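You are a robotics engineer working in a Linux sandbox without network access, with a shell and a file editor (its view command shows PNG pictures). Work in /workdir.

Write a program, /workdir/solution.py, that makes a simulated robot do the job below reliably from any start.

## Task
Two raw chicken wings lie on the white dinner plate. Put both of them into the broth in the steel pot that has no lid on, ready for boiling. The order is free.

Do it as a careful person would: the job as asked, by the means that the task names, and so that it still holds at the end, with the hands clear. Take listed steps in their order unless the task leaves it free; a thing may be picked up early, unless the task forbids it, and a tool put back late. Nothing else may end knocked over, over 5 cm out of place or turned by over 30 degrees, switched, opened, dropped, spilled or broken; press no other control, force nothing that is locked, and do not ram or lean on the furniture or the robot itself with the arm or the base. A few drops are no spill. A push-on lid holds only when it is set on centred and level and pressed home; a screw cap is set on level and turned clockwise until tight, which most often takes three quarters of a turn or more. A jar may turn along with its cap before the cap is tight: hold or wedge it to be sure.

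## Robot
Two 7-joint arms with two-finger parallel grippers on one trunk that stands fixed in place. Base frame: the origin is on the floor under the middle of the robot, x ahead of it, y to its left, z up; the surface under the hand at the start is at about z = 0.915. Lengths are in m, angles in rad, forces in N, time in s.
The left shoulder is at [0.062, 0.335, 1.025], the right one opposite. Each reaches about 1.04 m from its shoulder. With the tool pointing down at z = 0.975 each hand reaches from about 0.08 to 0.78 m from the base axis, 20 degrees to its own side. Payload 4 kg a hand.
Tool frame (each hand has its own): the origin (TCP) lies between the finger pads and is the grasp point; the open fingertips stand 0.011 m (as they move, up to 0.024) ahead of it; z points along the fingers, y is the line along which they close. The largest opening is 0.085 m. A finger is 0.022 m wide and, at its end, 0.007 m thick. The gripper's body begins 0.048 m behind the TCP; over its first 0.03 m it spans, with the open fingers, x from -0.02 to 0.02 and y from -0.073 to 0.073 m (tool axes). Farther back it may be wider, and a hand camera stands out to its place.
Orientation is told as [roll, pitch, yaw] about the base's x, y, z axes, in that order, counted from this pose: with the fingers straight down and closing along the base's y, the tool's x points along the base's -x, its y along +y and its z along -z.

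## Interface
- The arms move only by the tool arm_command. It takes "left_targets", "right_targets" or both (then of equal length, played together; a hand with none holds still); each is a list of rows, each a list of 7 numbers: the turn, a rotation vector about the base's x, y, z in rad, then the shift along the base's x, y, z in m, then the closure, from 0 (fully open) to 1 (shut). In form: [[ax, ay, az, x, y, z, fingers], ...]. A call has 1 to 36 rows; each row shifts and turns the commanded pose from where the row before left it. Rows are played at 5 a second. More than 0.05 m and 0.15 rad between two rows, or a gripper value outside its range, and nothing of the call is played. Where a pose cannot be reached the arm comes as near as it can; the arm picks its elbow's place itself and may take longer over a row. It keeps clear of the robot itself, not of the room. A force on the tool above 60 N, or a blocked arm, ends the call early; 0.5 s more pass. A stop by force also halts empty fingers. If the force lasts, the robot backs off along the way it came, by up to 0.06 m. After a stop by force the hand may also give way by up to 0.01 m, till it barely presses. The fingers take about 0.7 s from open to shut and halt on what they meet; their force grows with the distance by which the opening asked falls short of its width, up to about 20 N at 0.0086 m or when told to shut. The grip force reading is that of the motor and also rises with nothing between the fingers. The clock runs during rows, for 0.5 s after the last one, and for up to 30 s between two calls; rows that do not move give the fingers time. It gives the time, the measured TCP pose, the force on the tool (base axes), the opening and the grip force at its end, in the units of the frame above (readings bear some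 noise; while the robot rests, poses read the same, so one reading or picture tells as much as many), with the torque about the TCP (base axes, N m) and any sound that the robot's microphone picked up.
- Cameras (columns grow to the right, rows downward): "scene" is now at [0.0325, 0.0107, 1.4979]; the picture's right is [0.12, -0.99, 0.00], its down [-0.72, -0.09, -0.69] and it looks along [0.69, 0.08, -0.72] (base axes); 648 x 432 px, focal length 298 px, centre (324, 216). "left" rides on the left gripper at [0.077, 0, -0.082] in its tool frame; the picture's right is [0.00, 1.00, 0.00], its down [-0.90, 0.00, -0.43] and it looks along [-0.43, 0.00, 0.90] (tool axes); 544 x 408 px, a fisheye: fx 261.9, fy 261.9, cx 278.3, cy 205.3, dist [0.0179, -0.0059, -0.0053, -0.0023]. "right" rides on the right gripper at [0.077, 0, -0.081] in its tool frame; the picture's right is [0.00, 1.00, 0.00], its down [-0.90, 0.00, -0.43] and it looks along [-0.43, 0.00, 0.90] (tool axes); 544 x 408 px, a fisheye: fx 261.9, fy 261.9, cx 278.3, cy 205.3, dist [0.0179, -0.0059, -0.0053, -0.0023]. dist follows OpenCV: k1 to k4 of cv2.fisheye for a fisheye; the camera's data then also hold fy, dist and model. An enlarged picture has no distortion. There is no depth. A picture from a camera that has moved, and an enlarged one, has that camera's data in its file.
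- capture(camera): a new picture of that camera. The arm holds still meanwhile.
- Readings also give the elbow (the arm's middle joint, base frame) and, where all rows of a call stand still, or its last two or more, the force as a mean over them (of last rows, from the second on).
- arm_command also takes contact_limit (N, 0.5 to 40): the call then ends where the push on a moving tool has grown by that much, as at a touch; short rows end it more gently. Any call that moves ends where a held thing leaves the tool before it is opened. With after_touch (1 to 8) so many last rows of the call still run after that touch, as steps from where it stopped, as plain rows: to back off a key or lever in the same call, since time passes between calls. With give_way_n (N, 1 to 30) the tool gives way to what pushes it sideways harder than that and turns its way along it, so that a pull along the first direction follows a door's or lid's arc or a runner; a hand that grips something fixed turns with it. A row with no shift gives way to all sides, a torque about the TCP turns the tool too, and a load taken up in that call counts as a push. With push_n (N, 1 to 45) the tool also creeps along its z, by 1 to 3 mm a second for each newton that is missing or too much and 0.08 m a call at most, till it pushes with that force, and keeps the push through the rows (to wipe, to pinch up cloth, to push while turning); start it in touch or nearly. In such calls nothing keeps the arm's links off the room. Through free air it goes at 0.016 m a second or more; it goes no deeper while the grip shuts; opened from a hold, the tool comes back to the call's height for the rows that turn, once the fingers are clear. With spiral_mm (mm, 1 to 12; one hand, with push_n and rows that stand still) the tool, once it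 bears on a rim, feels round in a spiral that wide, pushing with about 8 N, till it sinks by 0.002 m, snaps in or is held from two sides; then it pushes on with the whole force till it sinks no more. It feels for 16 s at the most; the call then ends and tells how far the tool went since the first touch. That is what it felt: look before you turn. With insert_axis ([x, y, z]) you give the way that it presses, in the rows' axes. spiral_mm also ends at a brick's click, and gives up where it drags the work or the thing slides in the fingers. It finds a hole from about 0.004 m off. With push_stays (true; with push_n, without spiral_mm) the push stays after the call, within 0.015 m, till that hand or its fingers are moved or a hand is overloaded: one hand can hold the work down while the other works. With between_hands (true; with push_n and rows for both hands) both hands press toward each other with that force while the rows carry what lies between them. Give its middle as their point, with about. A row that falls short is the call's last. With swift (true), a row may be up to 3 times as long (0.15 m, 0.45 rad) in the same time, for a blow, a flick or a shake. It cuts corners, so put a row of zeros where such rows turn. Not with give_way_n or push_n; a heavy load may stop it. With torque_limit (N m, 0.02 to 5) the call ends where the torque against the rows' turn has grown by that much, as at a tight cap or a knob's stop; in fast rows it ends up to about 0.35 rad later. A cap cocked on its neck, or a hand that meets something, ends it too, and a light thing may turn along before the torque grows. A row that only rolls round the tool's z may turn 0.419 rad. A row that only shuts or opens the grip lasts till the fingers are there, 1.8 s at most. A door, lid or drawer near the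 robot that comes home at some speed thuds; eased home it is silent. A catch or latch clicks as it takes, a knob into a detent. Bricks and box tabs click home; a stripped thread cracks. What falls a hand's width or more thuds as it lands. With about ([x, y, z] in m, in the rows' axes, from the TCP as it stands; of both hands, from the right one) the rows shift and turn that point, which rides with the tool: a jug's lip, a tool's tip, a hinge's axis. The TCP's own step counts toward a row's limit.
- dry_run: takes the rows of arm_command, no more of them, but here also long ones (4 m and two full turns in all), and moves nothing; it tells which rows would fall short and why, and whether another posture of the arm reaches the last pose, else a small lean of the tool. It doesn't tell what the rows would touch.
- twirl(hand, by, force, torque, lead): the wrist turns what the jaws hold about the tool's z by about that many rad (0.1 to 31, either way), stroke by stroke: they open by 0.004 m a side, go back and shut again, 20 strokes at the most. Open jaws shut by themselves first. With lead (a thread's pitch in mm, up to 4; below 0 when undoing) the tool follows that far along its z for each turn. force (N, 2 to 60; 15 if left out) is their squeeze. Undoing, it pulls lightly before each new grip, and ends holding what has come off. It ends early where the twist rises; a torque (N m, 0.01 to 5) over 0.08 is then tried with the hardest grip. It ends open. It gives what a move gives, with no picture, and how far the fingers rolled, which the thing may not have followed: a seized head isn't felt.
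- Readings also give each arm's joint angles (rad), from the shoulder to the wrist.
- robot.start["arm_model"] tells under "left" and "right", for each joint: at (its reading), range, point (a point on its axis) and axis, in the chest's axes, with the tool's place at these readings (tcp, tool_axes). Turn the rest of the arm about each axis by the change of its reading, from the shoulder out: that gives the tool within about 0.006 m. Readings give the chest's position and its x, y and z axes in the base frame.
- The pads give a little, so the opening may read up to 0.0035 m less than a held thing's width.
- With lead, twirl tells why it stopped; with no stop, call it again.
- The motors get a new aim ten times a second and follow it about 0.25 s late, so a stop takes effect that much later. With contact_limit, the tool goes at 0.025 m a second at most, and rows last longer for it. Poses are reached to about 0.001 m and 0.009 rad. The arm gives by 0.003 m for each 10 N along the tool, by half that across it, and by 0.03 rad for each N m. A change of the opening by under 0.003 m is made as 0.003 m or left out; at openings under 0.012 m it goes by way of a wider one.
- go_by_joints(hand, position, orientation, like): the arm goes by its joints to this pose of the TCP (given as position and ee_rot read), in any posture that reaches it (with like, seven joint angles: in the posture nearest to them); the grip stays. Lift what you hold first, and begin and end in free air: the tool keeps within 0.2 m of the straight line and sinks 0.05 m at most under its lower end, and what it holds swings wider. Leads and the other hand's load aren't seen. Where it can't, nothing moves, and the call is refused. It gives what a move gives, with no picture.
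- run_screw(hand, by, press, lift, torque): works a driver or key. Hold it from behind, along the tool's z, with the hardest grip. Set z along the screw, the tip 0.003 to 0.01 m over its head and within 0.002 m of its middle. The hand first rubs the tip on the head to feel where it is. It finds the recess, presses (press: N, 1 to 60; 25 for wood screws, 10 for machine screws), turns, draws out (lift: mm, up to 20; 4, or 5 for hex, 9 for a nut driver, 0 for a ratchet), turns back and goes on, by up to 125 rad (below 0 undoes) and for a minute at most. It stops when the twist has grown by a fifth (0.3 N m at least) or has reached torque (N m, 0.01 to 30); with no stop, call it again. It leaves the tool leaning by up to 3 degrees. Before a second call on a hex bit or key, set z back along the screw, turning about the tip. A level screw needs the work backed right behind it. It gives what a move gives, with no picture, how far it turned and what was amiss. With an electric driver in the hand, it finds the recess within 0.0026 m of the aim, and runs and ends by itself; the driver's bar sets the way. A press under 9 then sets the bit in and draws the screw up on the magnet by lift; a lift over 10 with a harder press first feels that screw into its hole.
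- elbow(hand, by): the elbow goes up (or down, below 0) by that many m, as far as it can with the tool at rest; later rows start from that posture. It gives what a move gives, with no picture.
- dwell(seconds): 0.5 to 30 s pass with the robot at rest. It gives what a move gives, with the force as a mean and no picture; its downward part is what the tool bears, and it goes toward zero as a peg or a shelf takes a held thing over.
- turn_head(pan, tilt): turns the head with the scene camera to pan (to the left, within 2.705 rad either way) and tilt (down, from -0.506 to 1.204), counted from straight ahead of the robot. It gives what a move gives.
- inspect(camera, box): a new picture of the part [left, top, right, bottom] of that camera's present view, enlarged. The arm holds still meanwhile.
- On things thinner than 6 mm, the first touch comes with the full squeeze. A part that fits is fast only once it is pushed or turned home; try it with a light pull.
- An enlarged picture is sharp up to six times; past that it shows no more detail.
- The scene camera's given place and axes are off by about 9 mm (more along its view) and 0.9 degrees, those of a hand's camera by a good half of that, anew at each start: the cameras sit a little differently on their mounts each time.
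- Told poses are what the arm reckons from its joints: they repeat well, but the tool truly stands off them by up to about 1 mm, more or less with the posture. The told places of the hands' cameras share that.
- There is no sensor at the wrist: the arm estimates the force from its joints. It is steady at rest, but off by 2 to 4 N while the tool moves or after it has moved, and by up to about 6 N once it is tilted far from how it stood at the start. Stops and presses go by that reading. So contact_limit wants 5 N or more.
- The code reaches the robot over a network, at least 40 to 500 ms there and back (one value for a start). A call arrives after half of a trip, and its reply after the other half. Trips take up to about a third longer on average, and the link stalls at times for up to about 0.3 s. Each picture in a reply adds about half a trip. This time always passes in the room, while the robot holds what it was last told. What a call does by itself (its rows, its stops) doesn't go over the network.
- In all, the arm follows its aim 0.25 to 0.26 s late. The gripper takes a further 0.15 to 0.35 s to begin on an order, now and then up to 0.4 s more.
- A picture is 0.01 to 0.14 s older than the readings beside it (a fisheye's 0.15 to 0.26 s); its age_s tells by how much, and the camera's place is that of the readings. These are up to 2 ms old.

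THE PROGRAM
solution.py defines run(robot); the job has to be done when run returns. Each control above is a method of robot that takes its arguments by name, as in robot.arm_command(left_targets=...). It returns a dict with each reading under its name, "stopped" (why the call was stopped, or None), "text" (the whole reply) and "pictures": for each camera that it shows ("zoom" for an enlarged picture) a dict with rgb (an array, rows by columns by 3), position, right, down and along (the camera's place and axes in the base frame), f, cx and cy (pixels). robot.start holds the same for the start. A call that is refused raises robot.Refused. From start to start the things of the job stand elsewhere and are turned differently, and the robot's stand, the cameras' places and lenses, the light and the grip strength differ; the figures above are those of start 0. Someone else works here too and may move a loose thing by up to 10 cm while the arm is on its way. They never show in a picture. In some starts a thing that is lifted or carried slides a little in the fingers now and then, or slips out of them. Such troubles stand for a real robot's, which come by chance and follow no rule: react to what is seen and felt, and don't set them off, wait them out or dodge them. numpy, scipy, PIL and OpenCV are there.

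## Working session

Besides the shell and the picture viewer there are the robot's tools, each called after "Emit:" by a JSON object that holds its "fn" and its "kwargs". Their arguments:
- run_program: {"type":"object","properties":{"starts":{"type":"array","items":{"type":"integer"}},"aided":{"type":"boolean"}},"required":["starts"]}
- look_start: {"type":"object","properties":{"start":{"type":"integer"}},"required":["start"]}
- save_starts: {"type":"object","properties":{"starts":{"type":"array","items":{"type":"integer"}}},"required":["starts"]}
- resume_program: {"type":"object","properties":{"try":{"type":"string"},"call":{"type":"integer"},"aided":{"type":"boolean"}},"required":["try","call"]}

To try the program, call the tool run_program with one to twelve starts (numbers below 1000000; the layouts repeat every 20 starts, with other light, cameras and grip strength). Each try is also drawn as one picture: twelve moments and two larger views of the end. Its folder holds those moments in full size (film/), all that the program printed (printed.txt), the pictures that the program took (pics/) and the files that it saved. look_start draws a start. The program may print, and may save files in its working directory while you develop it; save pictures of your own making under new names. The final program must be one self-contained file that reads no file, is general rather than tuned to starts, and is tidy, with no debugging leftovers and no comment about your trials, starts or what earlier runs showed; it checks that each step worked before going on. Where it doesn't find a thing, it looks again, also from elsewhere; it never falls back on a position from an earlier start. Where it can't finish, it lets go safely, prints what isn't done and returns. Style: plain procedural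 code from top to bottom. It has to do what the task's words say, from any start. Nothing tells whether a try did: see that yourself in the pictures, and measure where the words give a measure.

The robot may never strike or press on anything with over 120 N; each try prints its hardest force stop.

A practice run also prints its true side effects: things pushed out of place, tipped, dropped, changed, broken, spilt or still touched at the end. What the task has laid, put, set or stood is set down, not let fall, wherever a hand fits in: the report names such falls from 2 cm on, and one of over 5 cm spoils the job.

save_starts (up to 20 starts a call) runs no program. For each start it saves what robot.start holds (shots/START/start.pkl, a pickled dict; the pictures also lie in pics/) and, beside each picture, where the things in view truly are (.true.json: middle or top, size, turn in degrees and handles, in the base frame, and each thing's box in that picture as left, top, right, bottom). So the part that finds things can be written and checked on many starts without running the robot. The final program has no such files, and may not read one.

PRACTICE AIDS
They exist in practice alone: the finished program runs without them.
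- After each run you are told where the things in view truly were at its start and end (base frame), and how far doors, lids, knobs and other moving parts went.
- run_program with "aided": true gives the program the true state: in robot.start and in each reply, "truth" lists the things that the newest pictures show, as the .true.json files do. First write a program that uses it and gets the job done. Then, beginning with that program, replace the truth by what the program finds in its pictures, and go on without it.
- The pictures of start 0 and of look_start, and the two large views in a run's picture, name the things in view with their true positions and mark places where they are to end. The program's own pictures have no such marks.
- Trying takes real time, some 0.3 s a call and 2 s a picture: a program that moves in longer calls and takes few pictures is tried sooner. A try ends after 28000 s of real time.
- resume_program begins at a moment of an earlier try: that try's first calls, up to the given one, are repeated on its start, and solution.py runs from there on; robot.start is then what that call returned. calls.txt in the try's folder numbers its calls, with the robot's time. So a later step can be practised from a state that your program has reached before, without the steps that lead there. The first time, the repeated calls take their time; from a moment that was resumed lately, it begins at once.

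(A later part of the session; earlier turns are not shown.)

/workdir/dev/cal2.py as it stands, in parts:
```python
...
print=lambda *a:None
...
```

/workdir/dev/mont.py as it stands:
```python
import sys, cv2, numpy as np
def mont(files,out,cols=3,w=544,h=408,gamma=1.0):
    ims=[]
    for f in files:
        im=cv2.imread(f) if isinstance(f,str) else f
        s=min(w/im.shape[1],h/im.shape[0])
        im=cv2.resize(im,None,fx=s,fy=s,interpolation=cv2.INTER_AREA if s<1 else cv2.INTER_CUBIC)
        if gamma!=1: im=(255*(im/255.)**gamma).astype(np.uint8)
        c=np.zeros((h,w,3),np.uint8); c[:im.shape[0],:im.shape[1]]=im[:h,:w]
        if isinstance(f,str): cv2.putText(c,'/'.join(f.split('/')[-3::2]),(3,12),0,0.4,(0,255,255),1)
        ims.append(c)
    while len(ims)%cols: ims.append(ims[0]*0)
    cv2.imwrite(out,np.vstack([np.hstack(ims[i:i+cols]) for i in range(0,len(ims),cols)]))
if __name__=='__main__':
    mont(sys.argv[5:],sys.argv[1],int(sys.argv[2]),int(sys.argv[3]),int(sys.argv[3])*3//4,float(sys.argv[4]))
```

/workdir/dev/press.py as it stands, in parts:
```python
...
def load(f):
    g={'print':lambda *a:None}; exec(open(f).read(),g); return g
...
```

```bash
cd /workdir && sed -n 330,900p dev/main.py
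```

```text
        seen &= norm(xy + share * (picture["position"][:2] - xy) - rig["pot"]) > POT_OUTER_R
    skin = seen & (red > -1.2) & (redness > np.where(red > -0.6, 0.11, 0.19)) & (redness < 0.6)
    skin &= plate | (yellowness > 0.05)
    skin = cv2.morphologyEx(skin.astype(np.uint8), cv2.MORPH_CLOSE, disc(0.002 / pitch))
    skin = cv2.morphologyEx(ndimage.binary_fill_holes(skin).astype(np.uint8), cv2.MORPH_OPEN, disc(0.004 / pitch))
    wings = []
    for patch in patches(skin, pitch, 0.45 * WING_AREA):
        around = abs(ndimage.distance_transform_edt(~patch) * pitch - 0.006) < 0.002
        stands_out = np.mean((plate | (red < np.median(red[patch]) - 0.3))[around]) > 0.6
        sized = patch.sum() * pitch ** 2 < 2.7 * WING_AREA and ndimage.distance_transform_edt(patch).max() * pitch > 0.013
        coloured = 0.15 < np.median(redness[patch]) < 0.45 and np.mean((plate | (yellowness > 0.115))[patch]) > 0.5
        print("   blob", xy[patch].mean(0).round(3), round(patch.sum() / 100), stands_out, sized, coloured, [round(float(np.median(a[patch])), 2) for a in (red, redness, yellowness)])  #DEV
        if stands_out and sized and coloured:
            wings.append(xy[patch])
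    return wings


def find_light_things(picture, rig, centre):
    """The places round a centre that white things other than the plate cover, such as the meat tray."""
    rgb, xy, seen = top_view(picture, centre, 0.35, TRAY_RIM_Z, 0.005)
    light = ndimage.binary_opening(seen & (rgb[..., 2] > 0.65 * rig["white"][2]), np.ones((2, 2)))
    return xy[light & (norm(xy - rig["plate"]) > PLATE_R + 0.015)]


def find_wings_in_pot(picture, pot):
    """The places that wings cover in the broth, where they are lighter and pinker than the floor."""
    pitch = 0.002
    rgb, xy, _ = top_view(picture, pot, 0.14, WING_Z, pitch)
    floor = norm(xy - pot) < POT_INNER_R - 0.005
    red, green, blue = np.moveaxis(np.log(cv2.GaussianBlur(rgb, (0, 0), 1.3) + 3), -1, 0)
    pink = red - 2 * green + blue
    lighter = cv2.morphologyEx(np.ascontiguousarray(red), cv2.MORPH_TOPHAT, disc(0.03 / pitch))
    flesh = floor & (lighter + 4 * (pink - np.percentile(pink[floor], 35)) > 0.42)
    flesh = cv2.morphologyEx(flesh.astype(np.uint8), cv2.MORPH_OPEN, disc(0.005 / pitch))
    wings = [xy[patch] - pot for patch in patches(flesh, pitch, 0.3 * WING_AREA)]
    count = sum(2 if len(wing) * pitch ** 2 > 1.45 * WING_AREA else 1 for wing in wings)
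    print("   in pot", [((p.mean(0) + pot).round(3), round(len(p) * 0.04)) for p in wings])  #DEV
    return np.concatenate(wings + [np.zeros((0, 2))]), count


# ---------------------------------------------------------------- planning

def support_height(rig, xy):
    return np.interp(norm(xy - rig["plate"]), *PLATE_PROFILE)


def hand_is_clear(rig, pose):
    """Whether the hand's body stays off plate and counter, and off the pot on the way to a pose too."""
    points = to_base(pose, HAND_POINTS)
    return ((points[:, 2] - support_height(rig, points[:, :2])).min() > 0.005
            and all(room_beside_pot(rig, pose + back * backward(pose)) > 0.005 for back in (0, 0.04, 0.08, 0.12)))


def on_plate(rig, place):
    return norm(place[:2] - rig["plate"]) < PLATE_R


def in_well(rig, place):
    """Whether a place is within the plate's flat rim."""
    return norm(place[:2] - rig["plate"]) < 0.10


def under_rim(rig, wing):
    """Whether a wing lies so close beside the plate that a part of it may be under the rim."""
    return not on_plate(rig, wing.mean(0)) and norm(wing - rig["plate"]).min() < PLATE_R + 0.012


def lowered(rig, pose, opening, width):
    """The pose at the height where the closing fingertips just clear the plate or the counter."""
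    tips = to_base(pose, np.r_[fingertips(opening), fingertips(0.7 * width)])
    return pose + [0, 0, 0.002 - (tips[:, 2] - support_height(rig, tips[:, :2])).min(), 0, 0, 0]


def grips_on(wing, others):
    """Ways to pinch a wing's outline: (merit, middle, yaw, width, opening). Wide grips rank low,
    since a spread wing folds up between the fingers and slips out."""
    centre = wing.mean(0)
    found = []
    size = 201
    for yaw in np.radians(np.arange(0, 180, 5)):
        axes = np.array([unit(yaw), unit(yaw + np.pi / 2)])
        own, taken = np.zeros((2, size, size), np.uint8)
        for grid, places in ((own, wing), (taken, np.concatenate([wing] + others))):
            cells = np.round((places - centre) @ axes.T * 1000).astype(int) + size // 2
            grid[tuple(cells[((cells >= 0) & (cells < size)).all(1)].T)] = 1
            grid[:] = cv2.morphologyEx(grid, cv2.MORPH_CLOSE, disc(1))
        for at in range(size // 2 - 40, size // 2 + 41, 2):
            blocked = np.r_[0, taken[at - 13:at + 14].any(0), 0]
            bounds = np.flatnonzero(np.diff(blocked)).reshape(-1, 2)
            for k, (low, high) in enumerate(bounds):
                width = high - low
                gaps = (low - bounds[k - 1, 1] if k else 99, bounds[k + 1, 0] - high if k + 1 < len(bounds) else 99)
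                if not 20 <= width <= 76 or min(gaps) < 9:
                    continue
                play = [min((gap - 7) / 2, 8, (84 - width) / 2) for gap in gaps]
                fill = own[at - 11:at + 12, low:high].mean()
                across = (low - play[0] + high + play[1] - 1) / 2 - size // 2
                lever = np.hypot(at - size // 2, 0.5 * across)
                merit = (10 * fill - 0.06 * lever + 0.25 * min(*play, 6)
                         - 0.1 * max(0, 36 - width) - 0.18 * max(0, width - 57))
                middle = centre + np.array([at - size // 2, across]) @ axes / 1000
                if fill > 0.6:
                    found.append((merit, middle, yaw, width / 1000, (width + sum(play)) / 1000))
    return sorted(found, key=lambda grip: -grip[0])


def plan_grasp(rig, wing, others):
    """The best grip that the hand has room for and that has not failed before, or None; off the plate
    it has to be a fair one. Near the pot the hand leans away, but so that both fingertips stay low."""
    best = None
    for merit, middle, heading, width, opening in grips_on(wing, others):
        if best and merit < best["merit"]:
            break
        merit -= sum(0.8 for xy, yaw in rig["failed_grips"]
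                     if norm(xy - middle) < 0.012 and abs(np.sin(yaw - heading)) < 0.3)
        outward = bearing(rig["hand"], middle)
        to_pot = toward(middle, rig["pot"])
        along = unit(heading) * np.sign(unit(heading) @ to_pot)
        for half_turn in (0, np.pi):
            yaw = outward + (heading + half_turn - outward) % (2 * np.pi)
            if abs(yaw - outward - np.pi) > 2.5:
                continue
            toward_camera = (wing.mean(0) - middle) @ -unit(yaw)
            upright = merit - 0.05 * abs(yaw - pose_now(rig)[3]) + 10 * min(toward_camera, 0)
            for lean in (0 * to_pot, 0.2 * to_pot, 0.4 * along):
                if best and upright - 2 * norm(lean) < best["merit"]:
                    break
                pose = lowered(rig, reaching(rig, middle, WING_Z + 0.01, yaw, lean), opening, width)
                if hand_is_clear(rig, pose):
                    outline = (wing[::21] - middle) @ np.array([-unit(yaw), unit(yaw + np.pi / 2)]).T
                    outline = outline[norm(outline) < 0.075]
                    best = {"merit": upright - 2 * norm(lean), "pose": pose, "width": width, "opening": opening,
                            "outline": np.c_[outline, np.full(len(outline), 0.008)]}
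    if best: print("   grasp", round(best["merit"], 2), best["pose"].round(3), best["width"], best["opening"])  #DEV
    return best if best and (best["merit"] > FAIR_GRIP_MERIT or on_plate(rig, wing.mean(0))) else None


def shifts_to_open(rig, place, light):
    """Level shifts that give a wing more room, best first. On the plate they lead into the well. Elsewhere
    they lead away from the pot, the plate and other light things, but not to the counter's edge."""
    if on_plate(rig, place):
        return [0.03 * toward(place, rig["plate"] + 0.03 * toward(rig["pot"], rig["plate"]))]
    ways = unit(np.radians(np.arange(90, 271, 15))).T
    path = place + ways * np.linspace(0.02, 0.2, 10)[:, None, None]
    room = np.min([norm(path - rig["pot"]) - POT_HANDLE_R, norm(path - rig["plate"]) - PLATE_R,
                   path[..., 0] - rig["plate"][0] + PLATE_R, light.query(path)[0] - 0.01], axis=0)
    return 0.08 * ways[np.argsort(-room.sum(0))[:6]]


def plan_touch(rig, spot, shift):
    """A pose with the shut fingertips low at a spot, leaning clear of the pot all along a shift, or None."""
    low = np.r_[spot, support_height(rig, spot) + 0.009]
    for lean in np.arange(11) * 0.1:
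        for turn in np.arange(7) * -0.4:
            yaw = bearing(rig["hand"], spot) + np.pi + turn * SIDE[rig["hand"]]
            pose = reaching(rig, spot, low[2], yaw, lean * toward(spot, rig["pot"]))
            pose[:3] += low - to_base(pose, fingertips(0).mean(0))
            if all(hand_is_clear(rig, pose + change) for change in (0, [0, 0, 0.04, 0, 0, 0], shift)):
                return pose
    return None


def plan_slide(picture, rig, wing):
    """First and last pose of a new stroke from just behind a wing or from its trailing half, or None."""
    place = wing.mean(0)
    light = KDTree(find_light_things(picture, rig, place))
    for level in shifts_to_open(rig, place, light):
        way, shift = level / norm(level), np.r_[level, 0, 0, 0, 0]
        spots = np.r_[wing, wing - 0.012 * way]
        along, across = ((spots - place) @ [way, way[::-1] * [1, -1]]).T
        fingers = spots + np.multiply.outer([0, 0.025], toward(rig["pot"], place))[:, None]
        on_a_rim = (abs(norm(spots - rig["plate"]) - 0.118) < 0.028) + (light.query(fingers)[0] < 0.016).sum(0)
        for off_pot in np.arange(0.155, 0.20, 0.005):
            usable = (norm(spots - rig["pot"]) > off_pot) & (along < -0.005) & (abs(across) < 0.02)
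            k = np.argmin(np.where(usable, along + 2 * abs(across) + on_a_rim, np.inf))
            pose = plan_touch(rig, spots[k], shift) if usable[k] else None
            if pose is not None and all(norm((pose - first)[:2]) + norm((pose + shift - last)[:2]) > 0.02
                                        for first, last in rig["strokes"]):
                return pose, pose + shift
    return None


def plan_set_down(rig, grasp, avoid):
    """Poses that lead down to a free spot on the pot's floor with the hand clear of the wall."""
    pot = rig["pot"]
    outward = bearing(rig["hand"], pot)
    ahead, aside = unit(outward), unit(outward + np.pi / 2)
    steps = np.arange(-70, 71) * 0.002
    floor = np.dstack(np.meshgrid(steps, steps, indexing="ij"))
    if len(rig["in_pot"]):
        taken = np.zeros(floor.shape[:2], bool)
        taken[tuple(np.round(rig["in_pot"] / 0.002).astype(int).T + 70)] = True
        layouts = [taken]
    else:
        layouts = [(abs(floor @ ahead) < 0.06) & (side * floor @ aside > 0.005) for side in (1, -1)]
    offsets = floor[44:97:2, 44:97:2].reshape(-1, 2)
    load = np.r_[grasp["outline"], fingertips(grasp["width"] + 0.004)]
    best_merit, best = -np.inf, None
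    for taken in layouts:
        free = (ndimage.distance_transform_edt(~taken) - ndimage.distance_transform_edt(taken)) * 0.002
        for twist in np.radians([0, 20, -20, 40, -40, 65, -65, 90, -90]):
            for tilt in (0.0, 0.15, -0.15, 0.28, -0.28):
                lean = 0.15 * ahead + tilt * aside
                way = [reaching(rig, pot, z, outward + np.pi + twist, lean) for z in (1.14, 1.06, 1.0, 0.945)]
                points = np.concatenate([to_base(pose, HAND_POINTS) for pose in way])
                points = points[points[:, 2] < POT_RIM_Z + 0.015, :2] - pot
                hand_room = POT_INNER_R - norm(offsets[:, None] + points).max(1)
                spots = offsets[:, None] + to_base(way[-1], load)[:, :2] - pot
                wall_room = POT_INNER_R - norm(spots).max(1)
                cells = np.clip(np.round(spots / 0.002).astype(int) + 70, 0, 140)
                gap = free[cells[..., 0], cells[..., 1]].min(1)
                merit = (np.minimum(gap, 0.010) + 1.5 * np.minimum(hand_room, 0.016) + 0.1 * hand_room
                         + np.minimum(wall_room, 0.012) - 0.005 * abs(twist) - 0.005 * abs(tilt))
                for spot in avoid:
                    merit -= 0.01 * (norm(offsets + pot - spot) < 0.015)
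                merit[(hand_room < 0.009) | (wall_room < 0.004)] = -np.inf
                k = merit.argmax()
                if merit[k] > best_merit:
                    best_merit, best = merit[k], [pose + np.r_[offsets[k], 0, 0, 0, 0] for pose in way]
                    info = (offsets[k], round(twist, 2), tilt, "gap", gap[k].round(3), "hand", hand_room[k].round(3), "wall", wall_room[k].round(3))  #DEV
    if best: print("   set down", *info)  #DEV
    return best


# ---------------------------------------------------------------- steps of the job

def survey(robot, rig):
    """Find plate and pot with the head camera, turning the head if need be. Tells whether it did."""
    for hand in SIDE:
        park(robot, rig, hand)
    for pan, tilt in ((0.0, 0.78), (0.25, 0.7), (-0.25, 0.7), (0.0, 0.95), (0.55, 0.8), (-0.55, 0.8)):
        robot.turn_head(pan=pan, tilt=tilt)
        picture = robot.capture(camera="scene")["pictures"]["scene"]
        plate = find_plate(picture, (0.55, 0.0), 0.65, 0.003)
        pot = None if plate is None else find_pot(picture, (0.55, 0.0), 0.65, 0.003, plate[1])
        if pot is not None:
            rig.update(plate=plate[0], pot=pot)
            return True
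    return False


def look_from(robot, rig, place, z, yaw=None):
    """A picture of a place with the hand camera nearly above it."""
    yaw = bearing(rig["hand"], place) + np.pi if yaw is None else yaw
    travel(robot, rig, reaching(rig, place + 0.04 * unit(yaw), z, yaw))
    return hand_picture(robot, rig)


def look_at_plate(robot, rig):
    for z in (1.15, 1.22):
        picture = look_from(robot, rig, rig["plate"], z)
        plate = find_plate(picture, rig["plate"], 0.3, 0.002)
        if plate:
            rig["plate"], rig["white"] = plate
            return picture
    return None


def calibrate(robot, rig):
    """Hold the open fingers before the plate to learn how the hand camera really sits."""
    for z, turn in ((1.05, 0.0), (1.03, 0.6), (1.04, -0.6)):
        if look_at_plate(robot, rig) is None:
            continue
        yaw = bearing(rig["hand"], rig["plate"]) + np.pi + turn
        travel(robot, rig, reaching(rig, rig["plate"] - 0.05 * unit(yaw), z, yaw))
        error, fit = fit_camera_error(hand_picture(robot, rig), pose_now(rig), grip_reading(rig)[0])
        if fit > 0.55:
            rig["camera_error"] = error
            return


def look_at_pot(robot, rig):
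    """Hover over the pot and find its rim, following it if it has been moved."""
    for z in (TRAVEL_Z, TRAVEL_Z, TRAVEL_Z + 0.03, TRAVEL_Z + 0.03):
        loaded = holding(rig)
        outward = unit(bearing(rig["hand"], rig["pot"]))
        arrived = travel(robot, rig, reaching(rig, rig["pot"] - 0.035 * outward, z, lean=0.35 * outward))
        if loaded and not holding(rig):
            return None
        picture = hand_picture(robot, rig)
        pot = find_pot(picture, rig["pot"], 0.3, 0.0015, (2 if loaded else 1.3) * rig["white"])
        if pot is not None:
            moved, rig["pot"] = norm(pot - rig["pot"]), pot
            if arrived and moved < 0.03:
                return picture
    return None


def wings_at_plate(robot, rig):
    picture = look_at_plate(robot, rig)
    return [] if picture is None else find_wings(picture, rig, rig["plate"], 0.2)


def wings_on_the_way(robot, rig):
    """Look for a wing that has been moved off the plate or has fallen between plate and pot."""
    between = (rig["plate"] + rig["pot"]) / 2
    aside = toward(rig["plate"], rig["pot"])[::-1] * [-1, 1]
    for place in (between, between + 0.15 * aside, between - 0.15 * aside):
        wings = find_wings(look_from(robot, rig, place, TRAVEL_Z), rig, place, 0.25)
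        if wings:
            return wings
    return []


def nearest_wing(picture, rig, place):
    """The wing nearest to a place and the other ones in view."""
    wings = find_wings(picture, rig, place, 0.2)
    wings.sort(key=lambda wing: norm(wing.mean(0) - place))
    return (wings[0], wings[1:]) if wings else (None, [])


def still_there(wing, later, spot):
    """Whether the part of a wing round a spot is covered by its outline in a later picture."""
    part = wing[norm(wing - spot) < 0.025][::10]
    return later is not None and np.mean(norm(part[:, None] - later[::5]).min(1) < 0.004) > 0.75


def lower_to(robot, rig, goal):
    """Go down gently and ease off at a touch. Tells whether the fingers got low enough to grip."""
    if not move(robot, rig, [goal], 0.005, contact_limit=6):
        move(robot, rig, [pose_now(rig) + [0, 0, 0.004, 0, 0, 0]])
    return pose_now(rig)[2] < goal[2] + 0.014


def draw_off_wall(robot, rig, grasp):
    """Where the plate's wall keeps the fingers high, slide the wing inward and reach deeper round it."""
    here, opening = pose_now(rig), min(grasp["opening"], grasp["width"] + 0.006)
    inward = np.r_[toward(here, rig["plate"]), 0, 0, 0, 0]
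    options = [lowered(rig, here + shift * inward, opening, grasp["width"]) for shift in np.arange(9) * 0.005]
    deep = min(options, key=lambda pose: pose[2] + 0.1 * norm(pose[:2] - here[:2]))
    if deep[2] < here[2] - 0.005:
        set_fingers(robot, rig, 0.85 * grasp["width"])
        move(robot, rig, [np.r_[deep[:2], here[2:]]], 0.005)
        set_fingers(robot, rig, opening)
        lower_to(robot, rig, deep)


def slide(robot, rig, first, last):
    """Push a wing along with the shut fingertips or, if they come down on it, draw it with a light press.
    If they meet something higher than a wing, they only draw back."""
    print("   slide", first.round(3), (last - first)[:2].round(3))  #DEV
    above = first + [0, 0, 0.04, 0, 0, 0]
    rig["opening"] = 0.0
    rig["strokes"].append((first, last))
    if travel(robot, rig, above + 0.05 * backward(first)) and move(robot, rig, [above], 0.02):
        if move(robot, rig, [first], 0.005, contact_limit=6):
            move(robot, rig, [last], 0.005, contact_limit=12)
        elif pose_now(rig)[2] < first[2] + 0.035:
            here = pose_now(rig)
            move(robot, rig, [here] * 3 + [here + last - first], 0.006, push_n=5, insert_axis=[0, 0, -1])
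        move(robot, rig, [pose_now(rig) + 0.10 * backward(first)], 0.02)


def look_at_wing(robot, rig, wing):
    """Take a close picture of a wing, from above with the hand turned for the grip or past the pot's
    rim, and follow it if it has been moved. Gives the picture, the wing and the other wings."""
    for _ in range(3):
        place = wing.mean(0)
        if norm(place - rig["pot"]) > 0.27:
            grasp = plan_grasp(rig, wing, [])
            picture = look_from(robot, rig, place, 1.07, grasp["pose"][3] if grasp else None)
        else:
            to_pot = toward(place, rig["pot"])
            travel(robot, rig, reaching(rig, place - 0.11 * to_pot, 1.10, lean=0.35 * to_pot))
            picture = hand_picture(robot, rig)
        plate = find_plate(picture, rig["plate"], 0.3, 0.002)
        if plate:
            rig["plate"] = plate[0]
        wing, others = nearest_wing(picture, rig, place)
        if wing is None or norm(wing.mean(0) - place) < 0.035:
            break
    return picture, wing, others


def plate_came_along(robot, rig):
    """Whether the plate follows a short move of the wing that was lifted from its rim."""
    move(robot, rig, [pose_now(rig) + np.r_[0.025 * toward(pose_now(rig), rig["plate"]), 0, 0, 0, 0]], 0.01)
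    plate = find_plate(hand_picture(robot, rig), rig["plate"], 0.3, 0.002)
    return plate is None or norm(plate[0] - rig["plate"]) > 0.012


def pick_up(robot, rig, wing):
    """Look closely at a wing, pinch it and lift it a little. Gives the grasp, or None.
    A wing that has no room for that is slid into the open instead."""
    picture, wing, others = look_at_wing(robot, rig, wing)
    if wing is None:
        return None
    grasp = None if under_rim(rig, wing) else plan_grasp(rig, wing, others)
    if grasp is None:
        stroke = plan_slide(picture, rig, wing)
        if stroke:
            slide(robot, rig, *stroke)
        else:
            rig["strokes"].clear()
        return None
    goal, back = grasp["pose"], backward(grasp["pose"])
    on_rim = on_plate(rig, wing.mean(0)) and norm(wing - rig["plate"]).max() > PLATE_R - 0.01
    rig["opening"] = grasp["opening"]
    if not (travel(robot, rig, goal + 0.10 * back) and move(robot, rig, [goal + 0.065 * back], 0.02)):
        return None
    if not still_there(wing, nearest_wing(hand_picture(robot, rig), rig, wing.mean(0))[0], goal[:2]):
        move(robot, rig, [goal + 0.10 * back])
        return None
    if lower_to(robot, rig, goal):
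        if in_well(rig, goal):
            draw_off_wall(robot, rig, grasp)
        set_fingers(robot, rig, 0.8 * grasp["width"])
        squeeze(robot, rig)
        for lift in (0.025, 0.075):
            if holding(rig) and squeeze(robot, rig):
                move(robot, rig, [pose_now(rig) + lift * back], lift / 4)
        if holding(rig) and squeeze(robot, rig):
            if not (on_rim and plate_came_along(robot, rig)):
                return grasp
            move(robot, rig, [goal + 0.004 * back], 0.01)
        set_fingers(robot, rig, grasp["opening"])
    rig["failed_grips"].append((goal[:2], goal[3]))
    move(robot, rig, [goal + 0.10 * back], 0.02)
    return None


def lay_in_pot(robot, rig, grasp):
    """Carry the wing to the pot, lower it until it rests on the floor, let go and come out."""
    avoid = []
    for attempt in range(4):
        if look_at_pot(robot, rig) is None or not squeeze(robot, rig):
            return
        way = plan_set_down(rig, grasp, avoid)
        if way is None:
            return
        top = reaching(rig, way[0][:2], TRAVEL_Z - 0.02, way[0][3], way[0][4:])
        if not move(robot, rig, [top, way[0]], 0.025):
            continue
        pot = find_pot(hand_picture(robot, rig), rig["pot"], 0.3, 0.0015, 2 * rig["white"])
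        if pot is not None and norm(pot - rig["pot"]) > 0.007:
            move(robot, rig, [top])
            continue
        if move(robot, rig, way[1:3], 0.01, contact_limit=8):
            move(robot, rig, [way[3] - [0, 0, 0.005, 0, 0, 0]], 0.005, contact_limit=6)
        if holding(rig) and pose_now(rig)[2] < POT_FLOOR_Z + (0.045 if attempt < 2 else 0.07):
            set_fingers(robot, rig, grasp["width"] + 0.008)
        avoid.append(way[3][:2])
        move(robot, rig, [pose for pose in way[::-1] if pose[2] > pose_now(rig)[2] + 0.02] + [top], 0.015)
        if not holding(rig):
            return


def put_back(robot, rig, place):
    """Set the wing that is in the hand down at a place on the plate or the counter."""
    if travel(robot, rig, reaching(rig, place, 1.04)) and holding(rig):
        move(robot, rig, [reaching(rig, place, support_height(rig, place) + 0.024)], 0.005, contact_limit=6)
        set_fingers(robot, rig, grip_reading(rig)[0] + 0.025)
        move(robot, rig, [reaching(rig, place, 1.04)], 0.02)


def next_wing(rig, wings):
    """Wings in the plate's well go first, and of these the more spread one, which needs more room."""
    return max(wings, key=lambda wing: (in_well(rig, wing.mean(0)), min(cv2.minAreaRect(np.float32(wing))[1])))


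def do_job(robot, rig):
    """Gives None when both wings lie in the broth, else what is left undone."""
    if not survey(robot, rig):
        return "the plate and the open pot were not found, no wing was moved"
    hand = rig["hand"] = "left" if rig["pot"][1] > -0.03 else "right"
    rig["state"] = robot.go_by_joints(hand=hand, position=[0.34, 0.36 * SIDE[hand], 1.22],
                                      orientation=[0, 0, np.pi], like=ELBOW_UP)
    calibrate(robot, rig)
    if rig["white"] is None:
        return "the hand camera did not find the plate, no wing was moved"
    count, pot_seen = 0, False
    for _ in range(MOST_ROUNDS):
        rig["opening"] = FULL_OPENING
        if not pot_seen:
            picture = look_at_pot(robot, rig)
            if picture is None:
                survey(robot, rig)
                continue
            rig["in_pot"], count = find_wings_in_pot(picture, rig["pot"])
        wings = wings_at_plate(robot, rig)
        if count >= 2 and not any(on_plate(rig, wing.mean(0)) for wing in wings):
            return None
        wings = wings or wings_on_the_way(robot, rig)
        grasp = pick_up(robot, rig, next_wing(rig, wings)) if wings else None
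        pot_seen = bool(wings)
        if grasp is None:
            continue
        # A grip taken on the plate's rim is shallow: such a wing is set down in the well and gripped anew.
        shallow = grasp["pose"][2] > WING_Z + 0.012 and not in_well(rig, grasp["pose"])
        if not shallow:
            lay_in_pot(robot, rig, grasp)
            pot_seen = False
        if holding(rig):
            put_back(robot, rig, rig["plate"] if shallow else grasp["pose"][:2])
    return f"only {count} of the two wings could be seen in the broth"


def note(rig, what):  #DEV
    s, h = rig["state"], rig["hand"]  #DEV
    extra = [k for k in s if not k.startswith(("left_", "right_", "chest", "head", "left joints", "right joints", "t", "stopped", "pictures"))]  #DEV
    print(s["t"], what, pose_now(rig).round(3), s[h + "_force"], round(rig["opening"], 4), *grip_reading(rig), (s["stopped"] or "")[:110], [(k, s[k]) for k in extra] or "")  #DEV


def run(robot):
    rig = {"state": robot.start, "hand": None, "opening": FULL_OPENING, "camera_error": np.zeros(4),
           "white": None, "failed_grips": [], "strokes": []}
    try:
        undone = do_job(robot, rig)
    except robot.Refused as refusal:
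        undone = f"the robot refused a call ({refusal})"
    try:
        if rig["hand"]:
            if holding(rig):
                put_back(robot, rig, rig["plate"])
            travel(robot, rig, reaching(rig, (0.38, 0.33 * SIDE[rig["hand"]]), TRAVEL_Z))
    except robot.Refused as refusal:
        print(f"The hand could not be taken clear ({refusal}).")
    pickle.dump(LOG, open("log.pkl", "wb"))  #DEV
    print(f"Not done: {undone}." if undone else "Both wings lie in the broth.")
```

```bash
cd /workdir && grep -n "passed" runs/034_start103/trace.txt; grep -n -B25 -A8 "passed" runs/034_start103/trace.txt | cut -c1-260
```

```text
96:161.9 move [ 0.498  0.236  0.94   2.932  0.866 -0.162] [-2.2, -2.7, 2.4] 0.0 0.0 21.4 stopped in row 10 (left hand): the force on the tool passed its limit at 60 N (the readings are from after the [('left hand out of reach, approached as far as the arm can', 'row 10 (row 10: joint 4 at its end (1 is at the shoulder); short by 0.003 m and 0.0 rad)'), ('stops so far', '1, the hardest at 60 N')]
71-   pot ring 0.49 [0.681 0.13 ] 0.18
72-   in pot [(array([0.689, 0.17 ]), 42)]
73-120.9 move [ 0.333  0.011  1.149  2.273 -0.004 -0.001] [-1.6, -1.9, 0.9] 0.085 0.0851 0.0  
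74-   plate ring 0.86 [ 0.359 -0.022] [201. 160. 117.]
75-   blob [0.515 0.118] 44 True True True [-0.73, 0.29, 0.25]
76-123.2 move [0.406 0.109 1.1   2.569 0.346 0.026] [-0.1, -3.1, 1.2] 0.085 0.0851 0.1  
77-   plate ring 0.78 [ 0.361 -0.022] [238. 190. 141.]
78-   blob [0.519 0.121] 45 True True True [-0.48, 0.28, 0.25]
79-   grasp 0.65 [0.484 0.119 0.939 0.262 0.386 0.104] 0.075 0.084
80-   slide [0.502 0.067 0.944 0.226 0.566 0.2  ] [0.   0.08]
81-131.7 move [0.475 0.057 1.024 0.231 0.56  0.202] [-2.9, -3.6, 0.9] 0.0 0.0 19.4  
82-133.2 move [0.502 0.067 0.984 0.224 0.57  0.195] [-1.3, -2.9, -0.9] 0.0 0.0 19.1  
83-135.7 move [0.502 0.067 0.944 0.22  0.56  0.2  ] [-0.1, -4.0, -0.2] 0.0 0.0 19.2  
84-139.9 move [0.503 0.147 0.944 0.225 0.57  0.194] [-1.1, -4.0, -0.4] 0.0 0.0 19.6  
85-141.9 move [0.45  0.128 1.027 0.225 0.57  0.194] [-1.5, -3.0, 0.9] 0.0 0.0 19.2  
86-146.4 move [ 0.335  0.008  1.149  2.281 -0.005 -0.005] [-1.1, -3.6, 0.7] 0.085 0.0851 0.1  
87-   plate ring 0.92 [ 0.361 -0.02 ] [209. 166. 121.]
88-   blob [0.531 0.162] 21 True True True [-0.4, 0.27, 0.29]
89-150.1 move [ 0.422  0.186  1.1    2.763  0.341 -0.067] [-0.2, -3.4, 0.5] 0.085 0.0851 0.0  
90-   plate ring 0.75 [ 0.361 -0.026] [218. 176. 128.]
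91-   blob [0.536 0.191] 43 True True True [-0.25, 0.31, 0.32]
92-   slide [ 0.508  0.179  0.939  2.818  0.867 -0.243] [-0.057  0.057]
93-155.2 move [ 0.471  0.189  1.01   2.819  0.869 -0.243] [-2.7, -3.8, 2.2] 0.0 0.0 21.9  
94-156.7 move [ 0.508  0.178  0.978  2.817  0.866 -0.244] [-1.7, -4.4, 1.6] 0.0 0.0 20.9  
95-159.2 move [ 0.509  0.178  0.954  2.819  0.872 -0.243] [-2.7, -4.7, 5.1] 0.0 0.0 16.9 stopped in row 8 (left hand): the force on the tool changed by as much as was asked; the commanded pose now li 
96:161.9 move [ 0.498  0.236  0.94   2.932  0.866 -0.162] [-2.2, -2.7, 2.4] 0.0 0.0 21.4 stopped in row 10 (left hand): the force on the tool passed its limit at 60 N (the readings are from after the [('left hand out of reach, approached as far as the arm can'
97-163.2 move [ 0.497  0.237  0.941  2.933  0.867 -0.159] [-1.5, -3.6, 2.0] 0.0 0.0 21.5  [('left hand out of reach, approached as far as the arm can', 'row 1 (row 1: joint 4 at its end (1 is at the shoulder); short by 0.016 m and 0.0 rad)'), ('stops so far', 
98-169.4 move [0.334 0.004 1.149 2.274 0.002 0.002] [-0.9, -1.8, 0.5] 0.085 0.0851 0.0  [('stops so far', '1, the hardest at 60 N')]
99-   plate ring 0.94 [ 0.361 -0.02 ] [211. 168. 123.]
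100-172.1 move [ 0.487  0.076  1.2    2.604  0.03  -0.028] [-0.8, -0.6, 1.4] 0.085 0.0851 0.1  [('stops so far', '1, the hardest at 60 N')]
101-   blob [0.542 0.225] 22 False True True [-0.71, 0.29, 0.33]
102-   blob [ 0.599 -0.121] 54 False True False [-0.05, 0.27, 0.07]
103-174.5 move [0.418 0.204 1.2   2.805 0.005 0.002] [-0.6, -0.5, 0.9] 0.085 0.0851 0.1  [('stops so far', '1, the hardest at 60 N')]
104-   blob [0.552 0.225] 40 True True True [-0.64, 0.33, 0.36]
```

```bash
cd /workdir && wc -l runs/034_start106/trace.txt; tail -70 runs/034_start106/trace.txt | cut -c1-220; ls runs/034_start106 runs/034_start106/pics | head -80; cat dev/last.py
```

```text
250 runs/034_start106/trace.txt
   blob [0.518 0.287] 49 True True True [-0.22, 0.32, 0.31]
   grasp 8.62 [ 0.512  0.265  0.943  5.236  0.156 -0.125] 0.044 0.056
247.9 move [ 0.467  0.314  1.071  4.223  0.207 -0.179] [0.7, -0.4, 0.5] 0.056 0.0564 0.1  [('left hand out of reach, approached as far as the arm can', 'row 10 (row 10: joint 6, 7 at its end (1 is at the shoulder); short
249.2 move [ 0.466  0.316  1.075  4.223  0.207 -0.179] [0.5, 1.1, -0.7] 0.085 0.0852 0.0  [('left hand out of reach, approached as far as the arm can', 'row 1 (row 1: joint 6, 7 at its end (1 is at the shoulder); short b
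   plate ring 0.77 [ 0.362 -0.022] [200. 161. 128.]
250.2 move [ 0.465  0.317  1.079  4.214  0.206 -0.18 ] [0.2, 1.0, 0.0] 0.085 0.0852 0.1  [('left hand out of reach, approached as far as the arm can', 'row 1 (row 1: joint 6, 7 at its end (1 is at the shoulder); short by
   blob [0.518 0.278] 35 True True True [-0.27, 0.31, 0.27]
252.9 move [ 0.436  0.352  1.1    3.2    0.267 -0.237] [-1.4, 0.6, 0.2] 0.085 0.0852 0.1  
   plate ring 0.76 [ 0.364 -0.022] [188. 152. 121.]
   blob [0.519 0.288] 48 True True True [-0.29, 0.32, 0.31]
   grasp 8.57 [ 0.517  0.262  0.942  5.323  0.229 -0.328] 0.042 0.056
255.9 move [ 0.466  0.322  1.066  4.28   0.249 -0.286] [-1.1, 1.0, 0.3] 0.056 0.0564 0.0  [('left hand out of reach, approached as far as the arm can', 'row 10 (row 10: joint 6, 7 at its end (1 is at the shoulder); short
257.2 move [ 0.465  0.324  1.07   4.279  0.251 -0.287] [-2.3, 1.5, 0.1] 0.085 0.0852 0.1  [('left hand out of reach, approached as far as the arm can', 'row 1 (row 1: joint 6, 7 at its end (1 is at the shoulder); short b
   plate ring 0.86 [ 0.36  -0.022] [214. 170. 131.]
   blob [ 0.193 -0.057] 20 False False False [-0.39, 0.13, 0.12]
258.3 move [ 0.465  0.324  1.073  4.279  0.251 -0.287] [-0.9, 2.0, 0.1] 0.085 0.0852 0.1  [('left hand out of reach, approached as far as the arm can', 'row 1 (row 1: joint 6, 7 at its end (1 is at the shoulder); short b
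   blob [0.517 0.278] 34 True True True [-0.3, 0.29, 0.23]
261.2 move [ 0.434  0.352  1.1    3.19   0.262 -0.235] [-1.2, 0.9, 0.9] 0.085 0.0852 0.1  
   plate ring 0.79 [ 0.364 -0.022] [216. 175. 141.]
   blob [0.518 0.288] 48 True True True [-0.22, 0.3, 0.27]
   grasp 8.49 [ 0.513  0.266  0.942  5.236  0.156 -0.126] 0.044 0.0555
264.2 move [ 0.466  0.315  1.069  4.229  0.213 -0.184] [-2.3, -0.6, 1.2] 0.0555 0.0552 0.1  [('left hand out of reach, approached as far as the arm can', 'row 10 (row 10: joint 6, 7 at its end (1 is at the shoulder); sho
265.5 move [ 0.465  0.316  1.073  4.229  0.212 -0.185] [-2.3, 1.7, 0.0] 0.085 0.0852 0.1  [('left hand out of reach, approached as far as the arm can', 'row 1 (row 1: joint 6, 7 at its end (1 is at the shoulder); short b
   plate ring 0.76 [ 0.362 -0.022] [202. 162. 129.]
266.5 move [ 0.464  0.316  1.078  4.22   0.21  -0.187] [-2.0, 1.1, -0.1] 0.085 0.0852 0.0  [('left hand out of reach, approached as far as the arm can', 'row 1 (row 1: joint 6, 7 at its end (1 is at the shoulder); short 
   blob [0.518 0.278] 35 True True True [-0.25, 0.31, 0.27]
269.3 move [ 0.436  0.353  1.099  3.194  0.264 -0.238] [-1.1, -1.1, -1.9] 0.085 0.0852 0.0  
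   plate ring 0.76 [ 0.364 -0.022] [209. 169. 136.]
   blob [0.518 0.288] 49 True True True [-0.2, 0.31, 0.3]
   grasp 8.62 [ 0.514  0.266  0.943  4.887  0.155 -0.126] 0.05 0.064
272.2 move [ 0.472  0.31   1.064  4.211  0.203 -0.171] [0.1, 0.7, -0.6] 0.064 0.0644 0.2  [('left hand out of reach, approached as far as the arm can', 'row 10 (row 10: joint 6, 7 at its end (1 is at the shoulder); short
273.5 move [ 0.472  0.31   1.068  4.202  0.2   -0.174] [-0.6, 2.0, -2.3] 0.085 0.0852 0.0  [('left hand out of reach, approached as far as the arm can', 'row 1 (row 1: joint 6, 7 at its end (1 is at the shoulder); short 
   plate ring 0.74 [ 0.362 -0.022] [206. 167. 134.]
274.5 move [ 0.471  0.311  1.073  4.202  0.2   -0.174] [-0.7, 0.7, -1.9] 0.085 0.0852 0.1  [('left hand out of reach, approached as far as the arm can', 'row 1 (row 1: joint 6, 7 at its end (1 is at the shoulder); short 
   blob [0.518 0.278] 35 True True True [-0.25, 0.32, 0.28]
277.2 move [ 0.436  0.353  1.1    3.195  0.264 -0.236] [-1.9, 0.4, 0.2] 0.085 0.0852 0.0  
   plate ring 0.77 [ 0.362 -0.016] [208. 169. 135.]
   blob [0.412 0.449] 18 False True True [-1.08, 0.2, 0.2]
   blob [0.518 0.288] 49 True True True [-0.22, 0.33, 0.31]
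   grasp 8.76 [ 0.513  0.265  0.942  5.236  0.156 -0.125] 0.044 0.057
280.2 move [ 0.466  0.315  1.069  4.233  0.213 -0.183] [-1.6, 1.1, 0.8] 0.057 0.0572 0.1  [('left hand out of reach, approached as far as the arm can', 'row 10 (row 10: joint 6, 7 at its end (1 is at the shoulder); short
281.5 move [ 0.466  0.315  1.073  4.231  0.213 -0.183] [-1.9, 1.2, -0.4] 0.085 0.0852 0.1  [('left hand out of reach, approached as far as the arm can', 'row 1 (row 1: joint 6, 7 at its end (1 is at the shoulder); short 
   plate ring 0.74 [ 0.362 -0.022] [211. 170. 135.]
282.6 move [ 0.465  0.316  1.077  4.222  0.211 -0.185] [-1.4, 0.1, -1.7] 0.085 0.0852 0.1  [('left hand out of reach, approached as far as the arm can', 'row 1 (row 1: joint 6, 7 at its end (1 is at the shoulder); short 
   blob [0.518 0.278] 34 True True True [-0.32, 0.31, 0.27]
285.3 move [ 0.436  0.352  1.101  3.195  0.264 -0.239] [-1.2, 0.9, -0.7] 0.085 0.0852 0.1  
   plate ring 0.77 [ 0.362 -0.02 ] [202. 164. 131.]
   blob [0.518 0.287] 48 True True True [-0.27, 0.32, 0.3]
   grasp 8.63 [ 0.512  0.265  0.943  5.236  0.156 -0.125] 0.044 0.056
288.3 move [ 0.467  0.316  1.068  4.236  0.209 -0.182] [-2.6, 2.6, 0.1] 0.056 0.0564 0.2  [('left hand out of reach, approached as far as the arm can', 'row 10 (row 10: joint 6, 7 at its end (1 is at the shoulder); short
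289.6 move [ 0.466  0.316  1.072  4.234  0.208 -0.182] [-1.5, 1.5, -0.8] 0.085 0.0852 0.0  [('left hand out of reach, approached as far as the arm can', 'row 1 (row 1: joint 6, 7 at its end (1 is at the shoulder); short 
   plate ring 0.74 [ 0.362 -0.022] [217. 175. 139.]
290.7 move [ 0.465  0.317  1.077  4.226  0.216 -0.184] [-2.0, -1.5, -0.8] 0.085 0.0852 0.0  [('left hand out of reach, approached as far as the arm can', 'row 1 (row 1: joint 6, 7 at its end (1 is at the shoulder); short
   blob [0.518 0.278] 35 True True True [-0.32, 0.31, 0.26]
293.3 move [ 0.436  0.352  1.1    3.198  0.26  -0.234] [0.3, 0.4, -0.1] 0.085 0.0852 0.1  
   plate ring 0.76 [ 0.362 -0.02 ] [202. 164. 131.]
   blob [0.518 0.288] 48 True True True [-0.29, 0.32, 0.3]
   grasp 8.88 [ 0.513  0.266  0.943  5.236  0.156 -0.126] 0.043 0.0555
296.3 move [ 0.466  0.316  1.069  4.233  0.206 -0.177] [-1.1, 0.0, 0.1] 0.0555 0.0552 0.1  [('left hand out of reach, approached as far as the arm can', 'row 10 (row 10: joint 6, 7 at its end (1 is at the shoulder); shor
297.6 move [ 0.466  0.316  1.073  4.226  0.211 -0.179] [-1.7, 0.1, -0.3] 0.085 0.0852 0.0  [('left hand out of reach, approached as far as the arm can', 'row 1 (row 1: joint 6, 7 at its end (1 is at the shoulder); short 
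   plate ring 0.75 [ 0.362 -0.022] [189. 152. 121.]
298.6 move [ 0.465  0.317  1.078  4.226  0.211 -0.178] [-1.3, 0.1, -0.2] 0.085 0.0852 0.1  [('left hand out of reach, approached as far as the arm can', 'row 1 (row 1: joint 6, 7 at its end (1 is at the shoulder); short 
   blob [0.518 0.278] 36 True True True [-0.22, 0.31, 0.27]
301.3 move [ 0.436  0.352  1.1    3.194  0.254 -0.237] [-1.0, 0.0, -1.4] 0.085 0.0852 0.1  
   plate ring 0.74 [ 0.362 -0.024] [207. 168. 134.]
   blob [0.518 0.286] 50 True True True [-0.14, 0.31, 0.3]
   grasp 8.51 [ 0.513  0.264  0.943  4.974  0.156 -0.125] 0.049 0.0625
304.2 move [ 0.471  0.31   1.066  4.213  0.204 -0.168] [-0.8, 1.8, -0.6] 0.0625 0.0624 0.1  [('left hand out of reach, approached as far as the arm can', 'row 9 (row 9: joint 6, 7 at its end (1 is at the shoulder); short
306.8 move [ 0.38   0.33   1.201  3.136 -0.005  0.003] [-0.3, -1.4, 1.0] 0.0625 0.0624 0.1  
Not done: only 1 of the two wings could be seen in the broth.
runs/034_start106:
calls.txt
film
film.png
log.pkl
pics
printed.txt
solution.py
trace.txt

runs/034_start106/pics:
000_left.json
000_left.png
000_right.json
000_right.png
000_scene.json
000_scene.png
004_scene.json
004_scene.png
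008_left.json
008_left.png
011_left.json
011_left.png
014_left.json
014_left.png
016_left.json
016_left.png
019_left.json
019_left.png
022_left.json
022_left.png
035_left.json
035_left.png
037_left.json
037_left.png
040_left.json
040_left.png
043_left.json
043_left.png
058_left.json
058_left.png
061_left.json
061_left.png
069_left.json
069_left.png
071_left.json
071_left.png
074_left.json
074_left.png
083_left.json
083_left.png
086_left.json
086_left.png
095_left.json
095_left.png
097_left.json
097_left.png
101_left.json
101_left.png
114_left.json
114_left.png
116_left.json
116_left.png
119_left.json
119_left.png
127_left.json
127_left.png
129_left.json
129_left.png
132_left.json
132_left.png
135_left.json
135_left.png
143_left.json
143_left.png
145_left.json
145_left.png
148_left.json
148_left.png
156_left.json
import pickle,sys,numpy as np,cv2
sys.path.insert(0,'dev')
from mont import mont
from geo import gam
L=pickle.load(open(sys.argv[1]+'/log.pkl','rb'))
ims=[]
for i in map(int,sys.argv[2:]):
    im=gam(L[i][0]['rgb'][...,::-1].copy(),0.7); cv2.putText(im,f'{i} {L[i][2].round(2)}',(3,14),0,0.5,(0,255,255),1); ims.append(im)
mont(ims,'dev/o.png',3,544,408)
```

```bash
cd /workdir && python3 - <<'E'
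import pickle,glob,numpy as np
f=sorted(glob.glob('shots/*/start.pkl'))[0]
s=pickle.load(open(f,'rb'))
m=s['arm_model']['left']
for k,v in m.items(): print(k,v)
E
sed -n 95,97p runs/034_start103/trace.txt; grep -n "out of reach" runs/034_start106/trace.txt | head -3; grep -l "out of reach" runs/0[12]*/trace.txt runs/03*/trace.txt | tr '\n' ' '; head -30 runs/034_start106/calls.txt | cut -c1-200
```

```text
at [0.45169, 0.04869, -0.03403, 1.04179, 0.0014, 2.04971, 2.65744]
range [[-3.05433, 3.05433], [-2.19911, 2.19911], [-3.05433, 3.05433], [0.03491, 2.53073], [-3.05433, 3.05433], [-2.04204, 2.04204], [-3.05433, 3.05433]]
point [[0.06, 0.33, -0.1284], [0.0623, 0.3348, 0.0], [0.0744, 0.3361, 0.2101], [0.0806, 0.326, 0.4203], [0.2412, 0.2342, 0.5166], [0.3242, 0.1903, 0.5655], [0.3243, 0.19, 0.3981]]
axis [[0.0, 0.0, -1.0], [0.4365, 0.8997, 0.0], [0.0438, -0.0213, 0.9988], [0.4668, 0.8844, -0.0017], [0.7847, -0.4133, 0.462], [0.4662, 0.8847, -0.0004], [0.001, -0.0009, -1.0]]
slides [False, False, False, False, False, False, False]
tcp [0.3244, 0.1898, 0.256]
tool_axes [[-1.0, 0.0009, -0.001], [0.0009, 1.0, -0.0009], [0.001, -0.0009, -1.0]]
159.2 move [ 0.509  0.178  0.954  2.819  0.872 -0.243] [-2.7, -4.7, 5.1] 0.0 0.0 16.9 stopped in row 8 (left hand): the force on the tool changed by as much as was asked; the commanded pose now li 
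161.9 move [ 0.498  0.236  0.94   2.932  0.866 -0.162] [-2.2, -2.7, 2.4] 0.0 0.0 21.4 stopped in row 10 (left hand): the force on the tool passed its limit at 60 N (the readings are from after the [('left hand out of reach, approached as far as the arm can', 'row 10 (row 10: joint 4 at its end (1 is at the shoulder); short by 0.003 m and 0.0 rad)'), ('stops so far', '1, the hardest at 60 N')]
163.2 move [ 0.497  0.237  0.941  2.933  0.867 -0.159] [-1.5, -3.6, 2.0] 0.0 0.0 21.5  [('left hand out of reach, approached as far as the arm can', 'row 1 (row 1: joint 4 at its end (1 is at the shoulder); short by 0.016 m and 0.0 rad)'), ('stops so far', '1, the hardest at 60 N')]
132:183.5 move [ 0.483  0.199  0.955  2.789  0.898 -0.172] [0.3, 1.3, 5.2] 0.0 0.0 20.1  [('left hand out of reach, approached as far as the arm can', 'row 11 (row 11: joint 4 at its end (1 is at the shoulder); short by 0.003 m and 0.0 rad)')]
133:185.0 move [ 0.476  0.201  0.959  2.79   0.885 -0.162] [-1.8, 1.8, 1.2] 0.0 0.0 20.1  [('left hand out of reach, approached as far as the arm can', 'row 1 (row 1: joint 4 at its end (1 is at the shoulder); short by 0.009 m and 0.0 rad)')]
170:236.8 move [ 0.41   0.235  1.199  0.744  0.38  -0.147] [-1.1, 0.1, -0.8] 0.085 0.0852 0.0  [('left hand out of reach, approached as far as the arm can', 'row 9 (row 9: joint 3, 5 at its end (1 is at the shoulder); short by 0.019 m and 0.122 rad)')]
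runs/011_start31/trace.txt runs/020_start101/trace.txt runs/020_start105/trace.txt runs/022_start101/trace.txt runs/029_start102/trace.txt runs/031_start104/trace.txt runs/033_start105/trace.txt runs/034_start103/trace.txt runs/034_start106/trace.txt runs/034_start107/trace.txt 1 1.4 s arm_command
2 2.8 s arm_command
3 3.9 s turn_head
4 4.0 s capture
5 13.1 s go_by_joints
6 16.1 s arm_command
7 16.1 s capture
8 18.4 s arm_command
9 18.5 s capture
10 23.8 s arm_command
11 23.9 s capture
12 26.8 s arm_command
13 26.9 s capture
14 29.5 s arm_command
15 29.6 s capture
16 31.2 s arm_command
17 32.2 s arm_command
18 32.3 s capture
19 36.0 s arm_command
20 37.2 s arm_command
21 38.4 s arm_command
22 40.0 s arm_command
23 41.6 s arm_command
24 44.2 s arm_command
25 45.8 s arm_command
26 47.2 s arm_command
27 49.3 s arm_command
28 49.4 s capture
29 52.1 s arm_command
30 52.2 s capture
```

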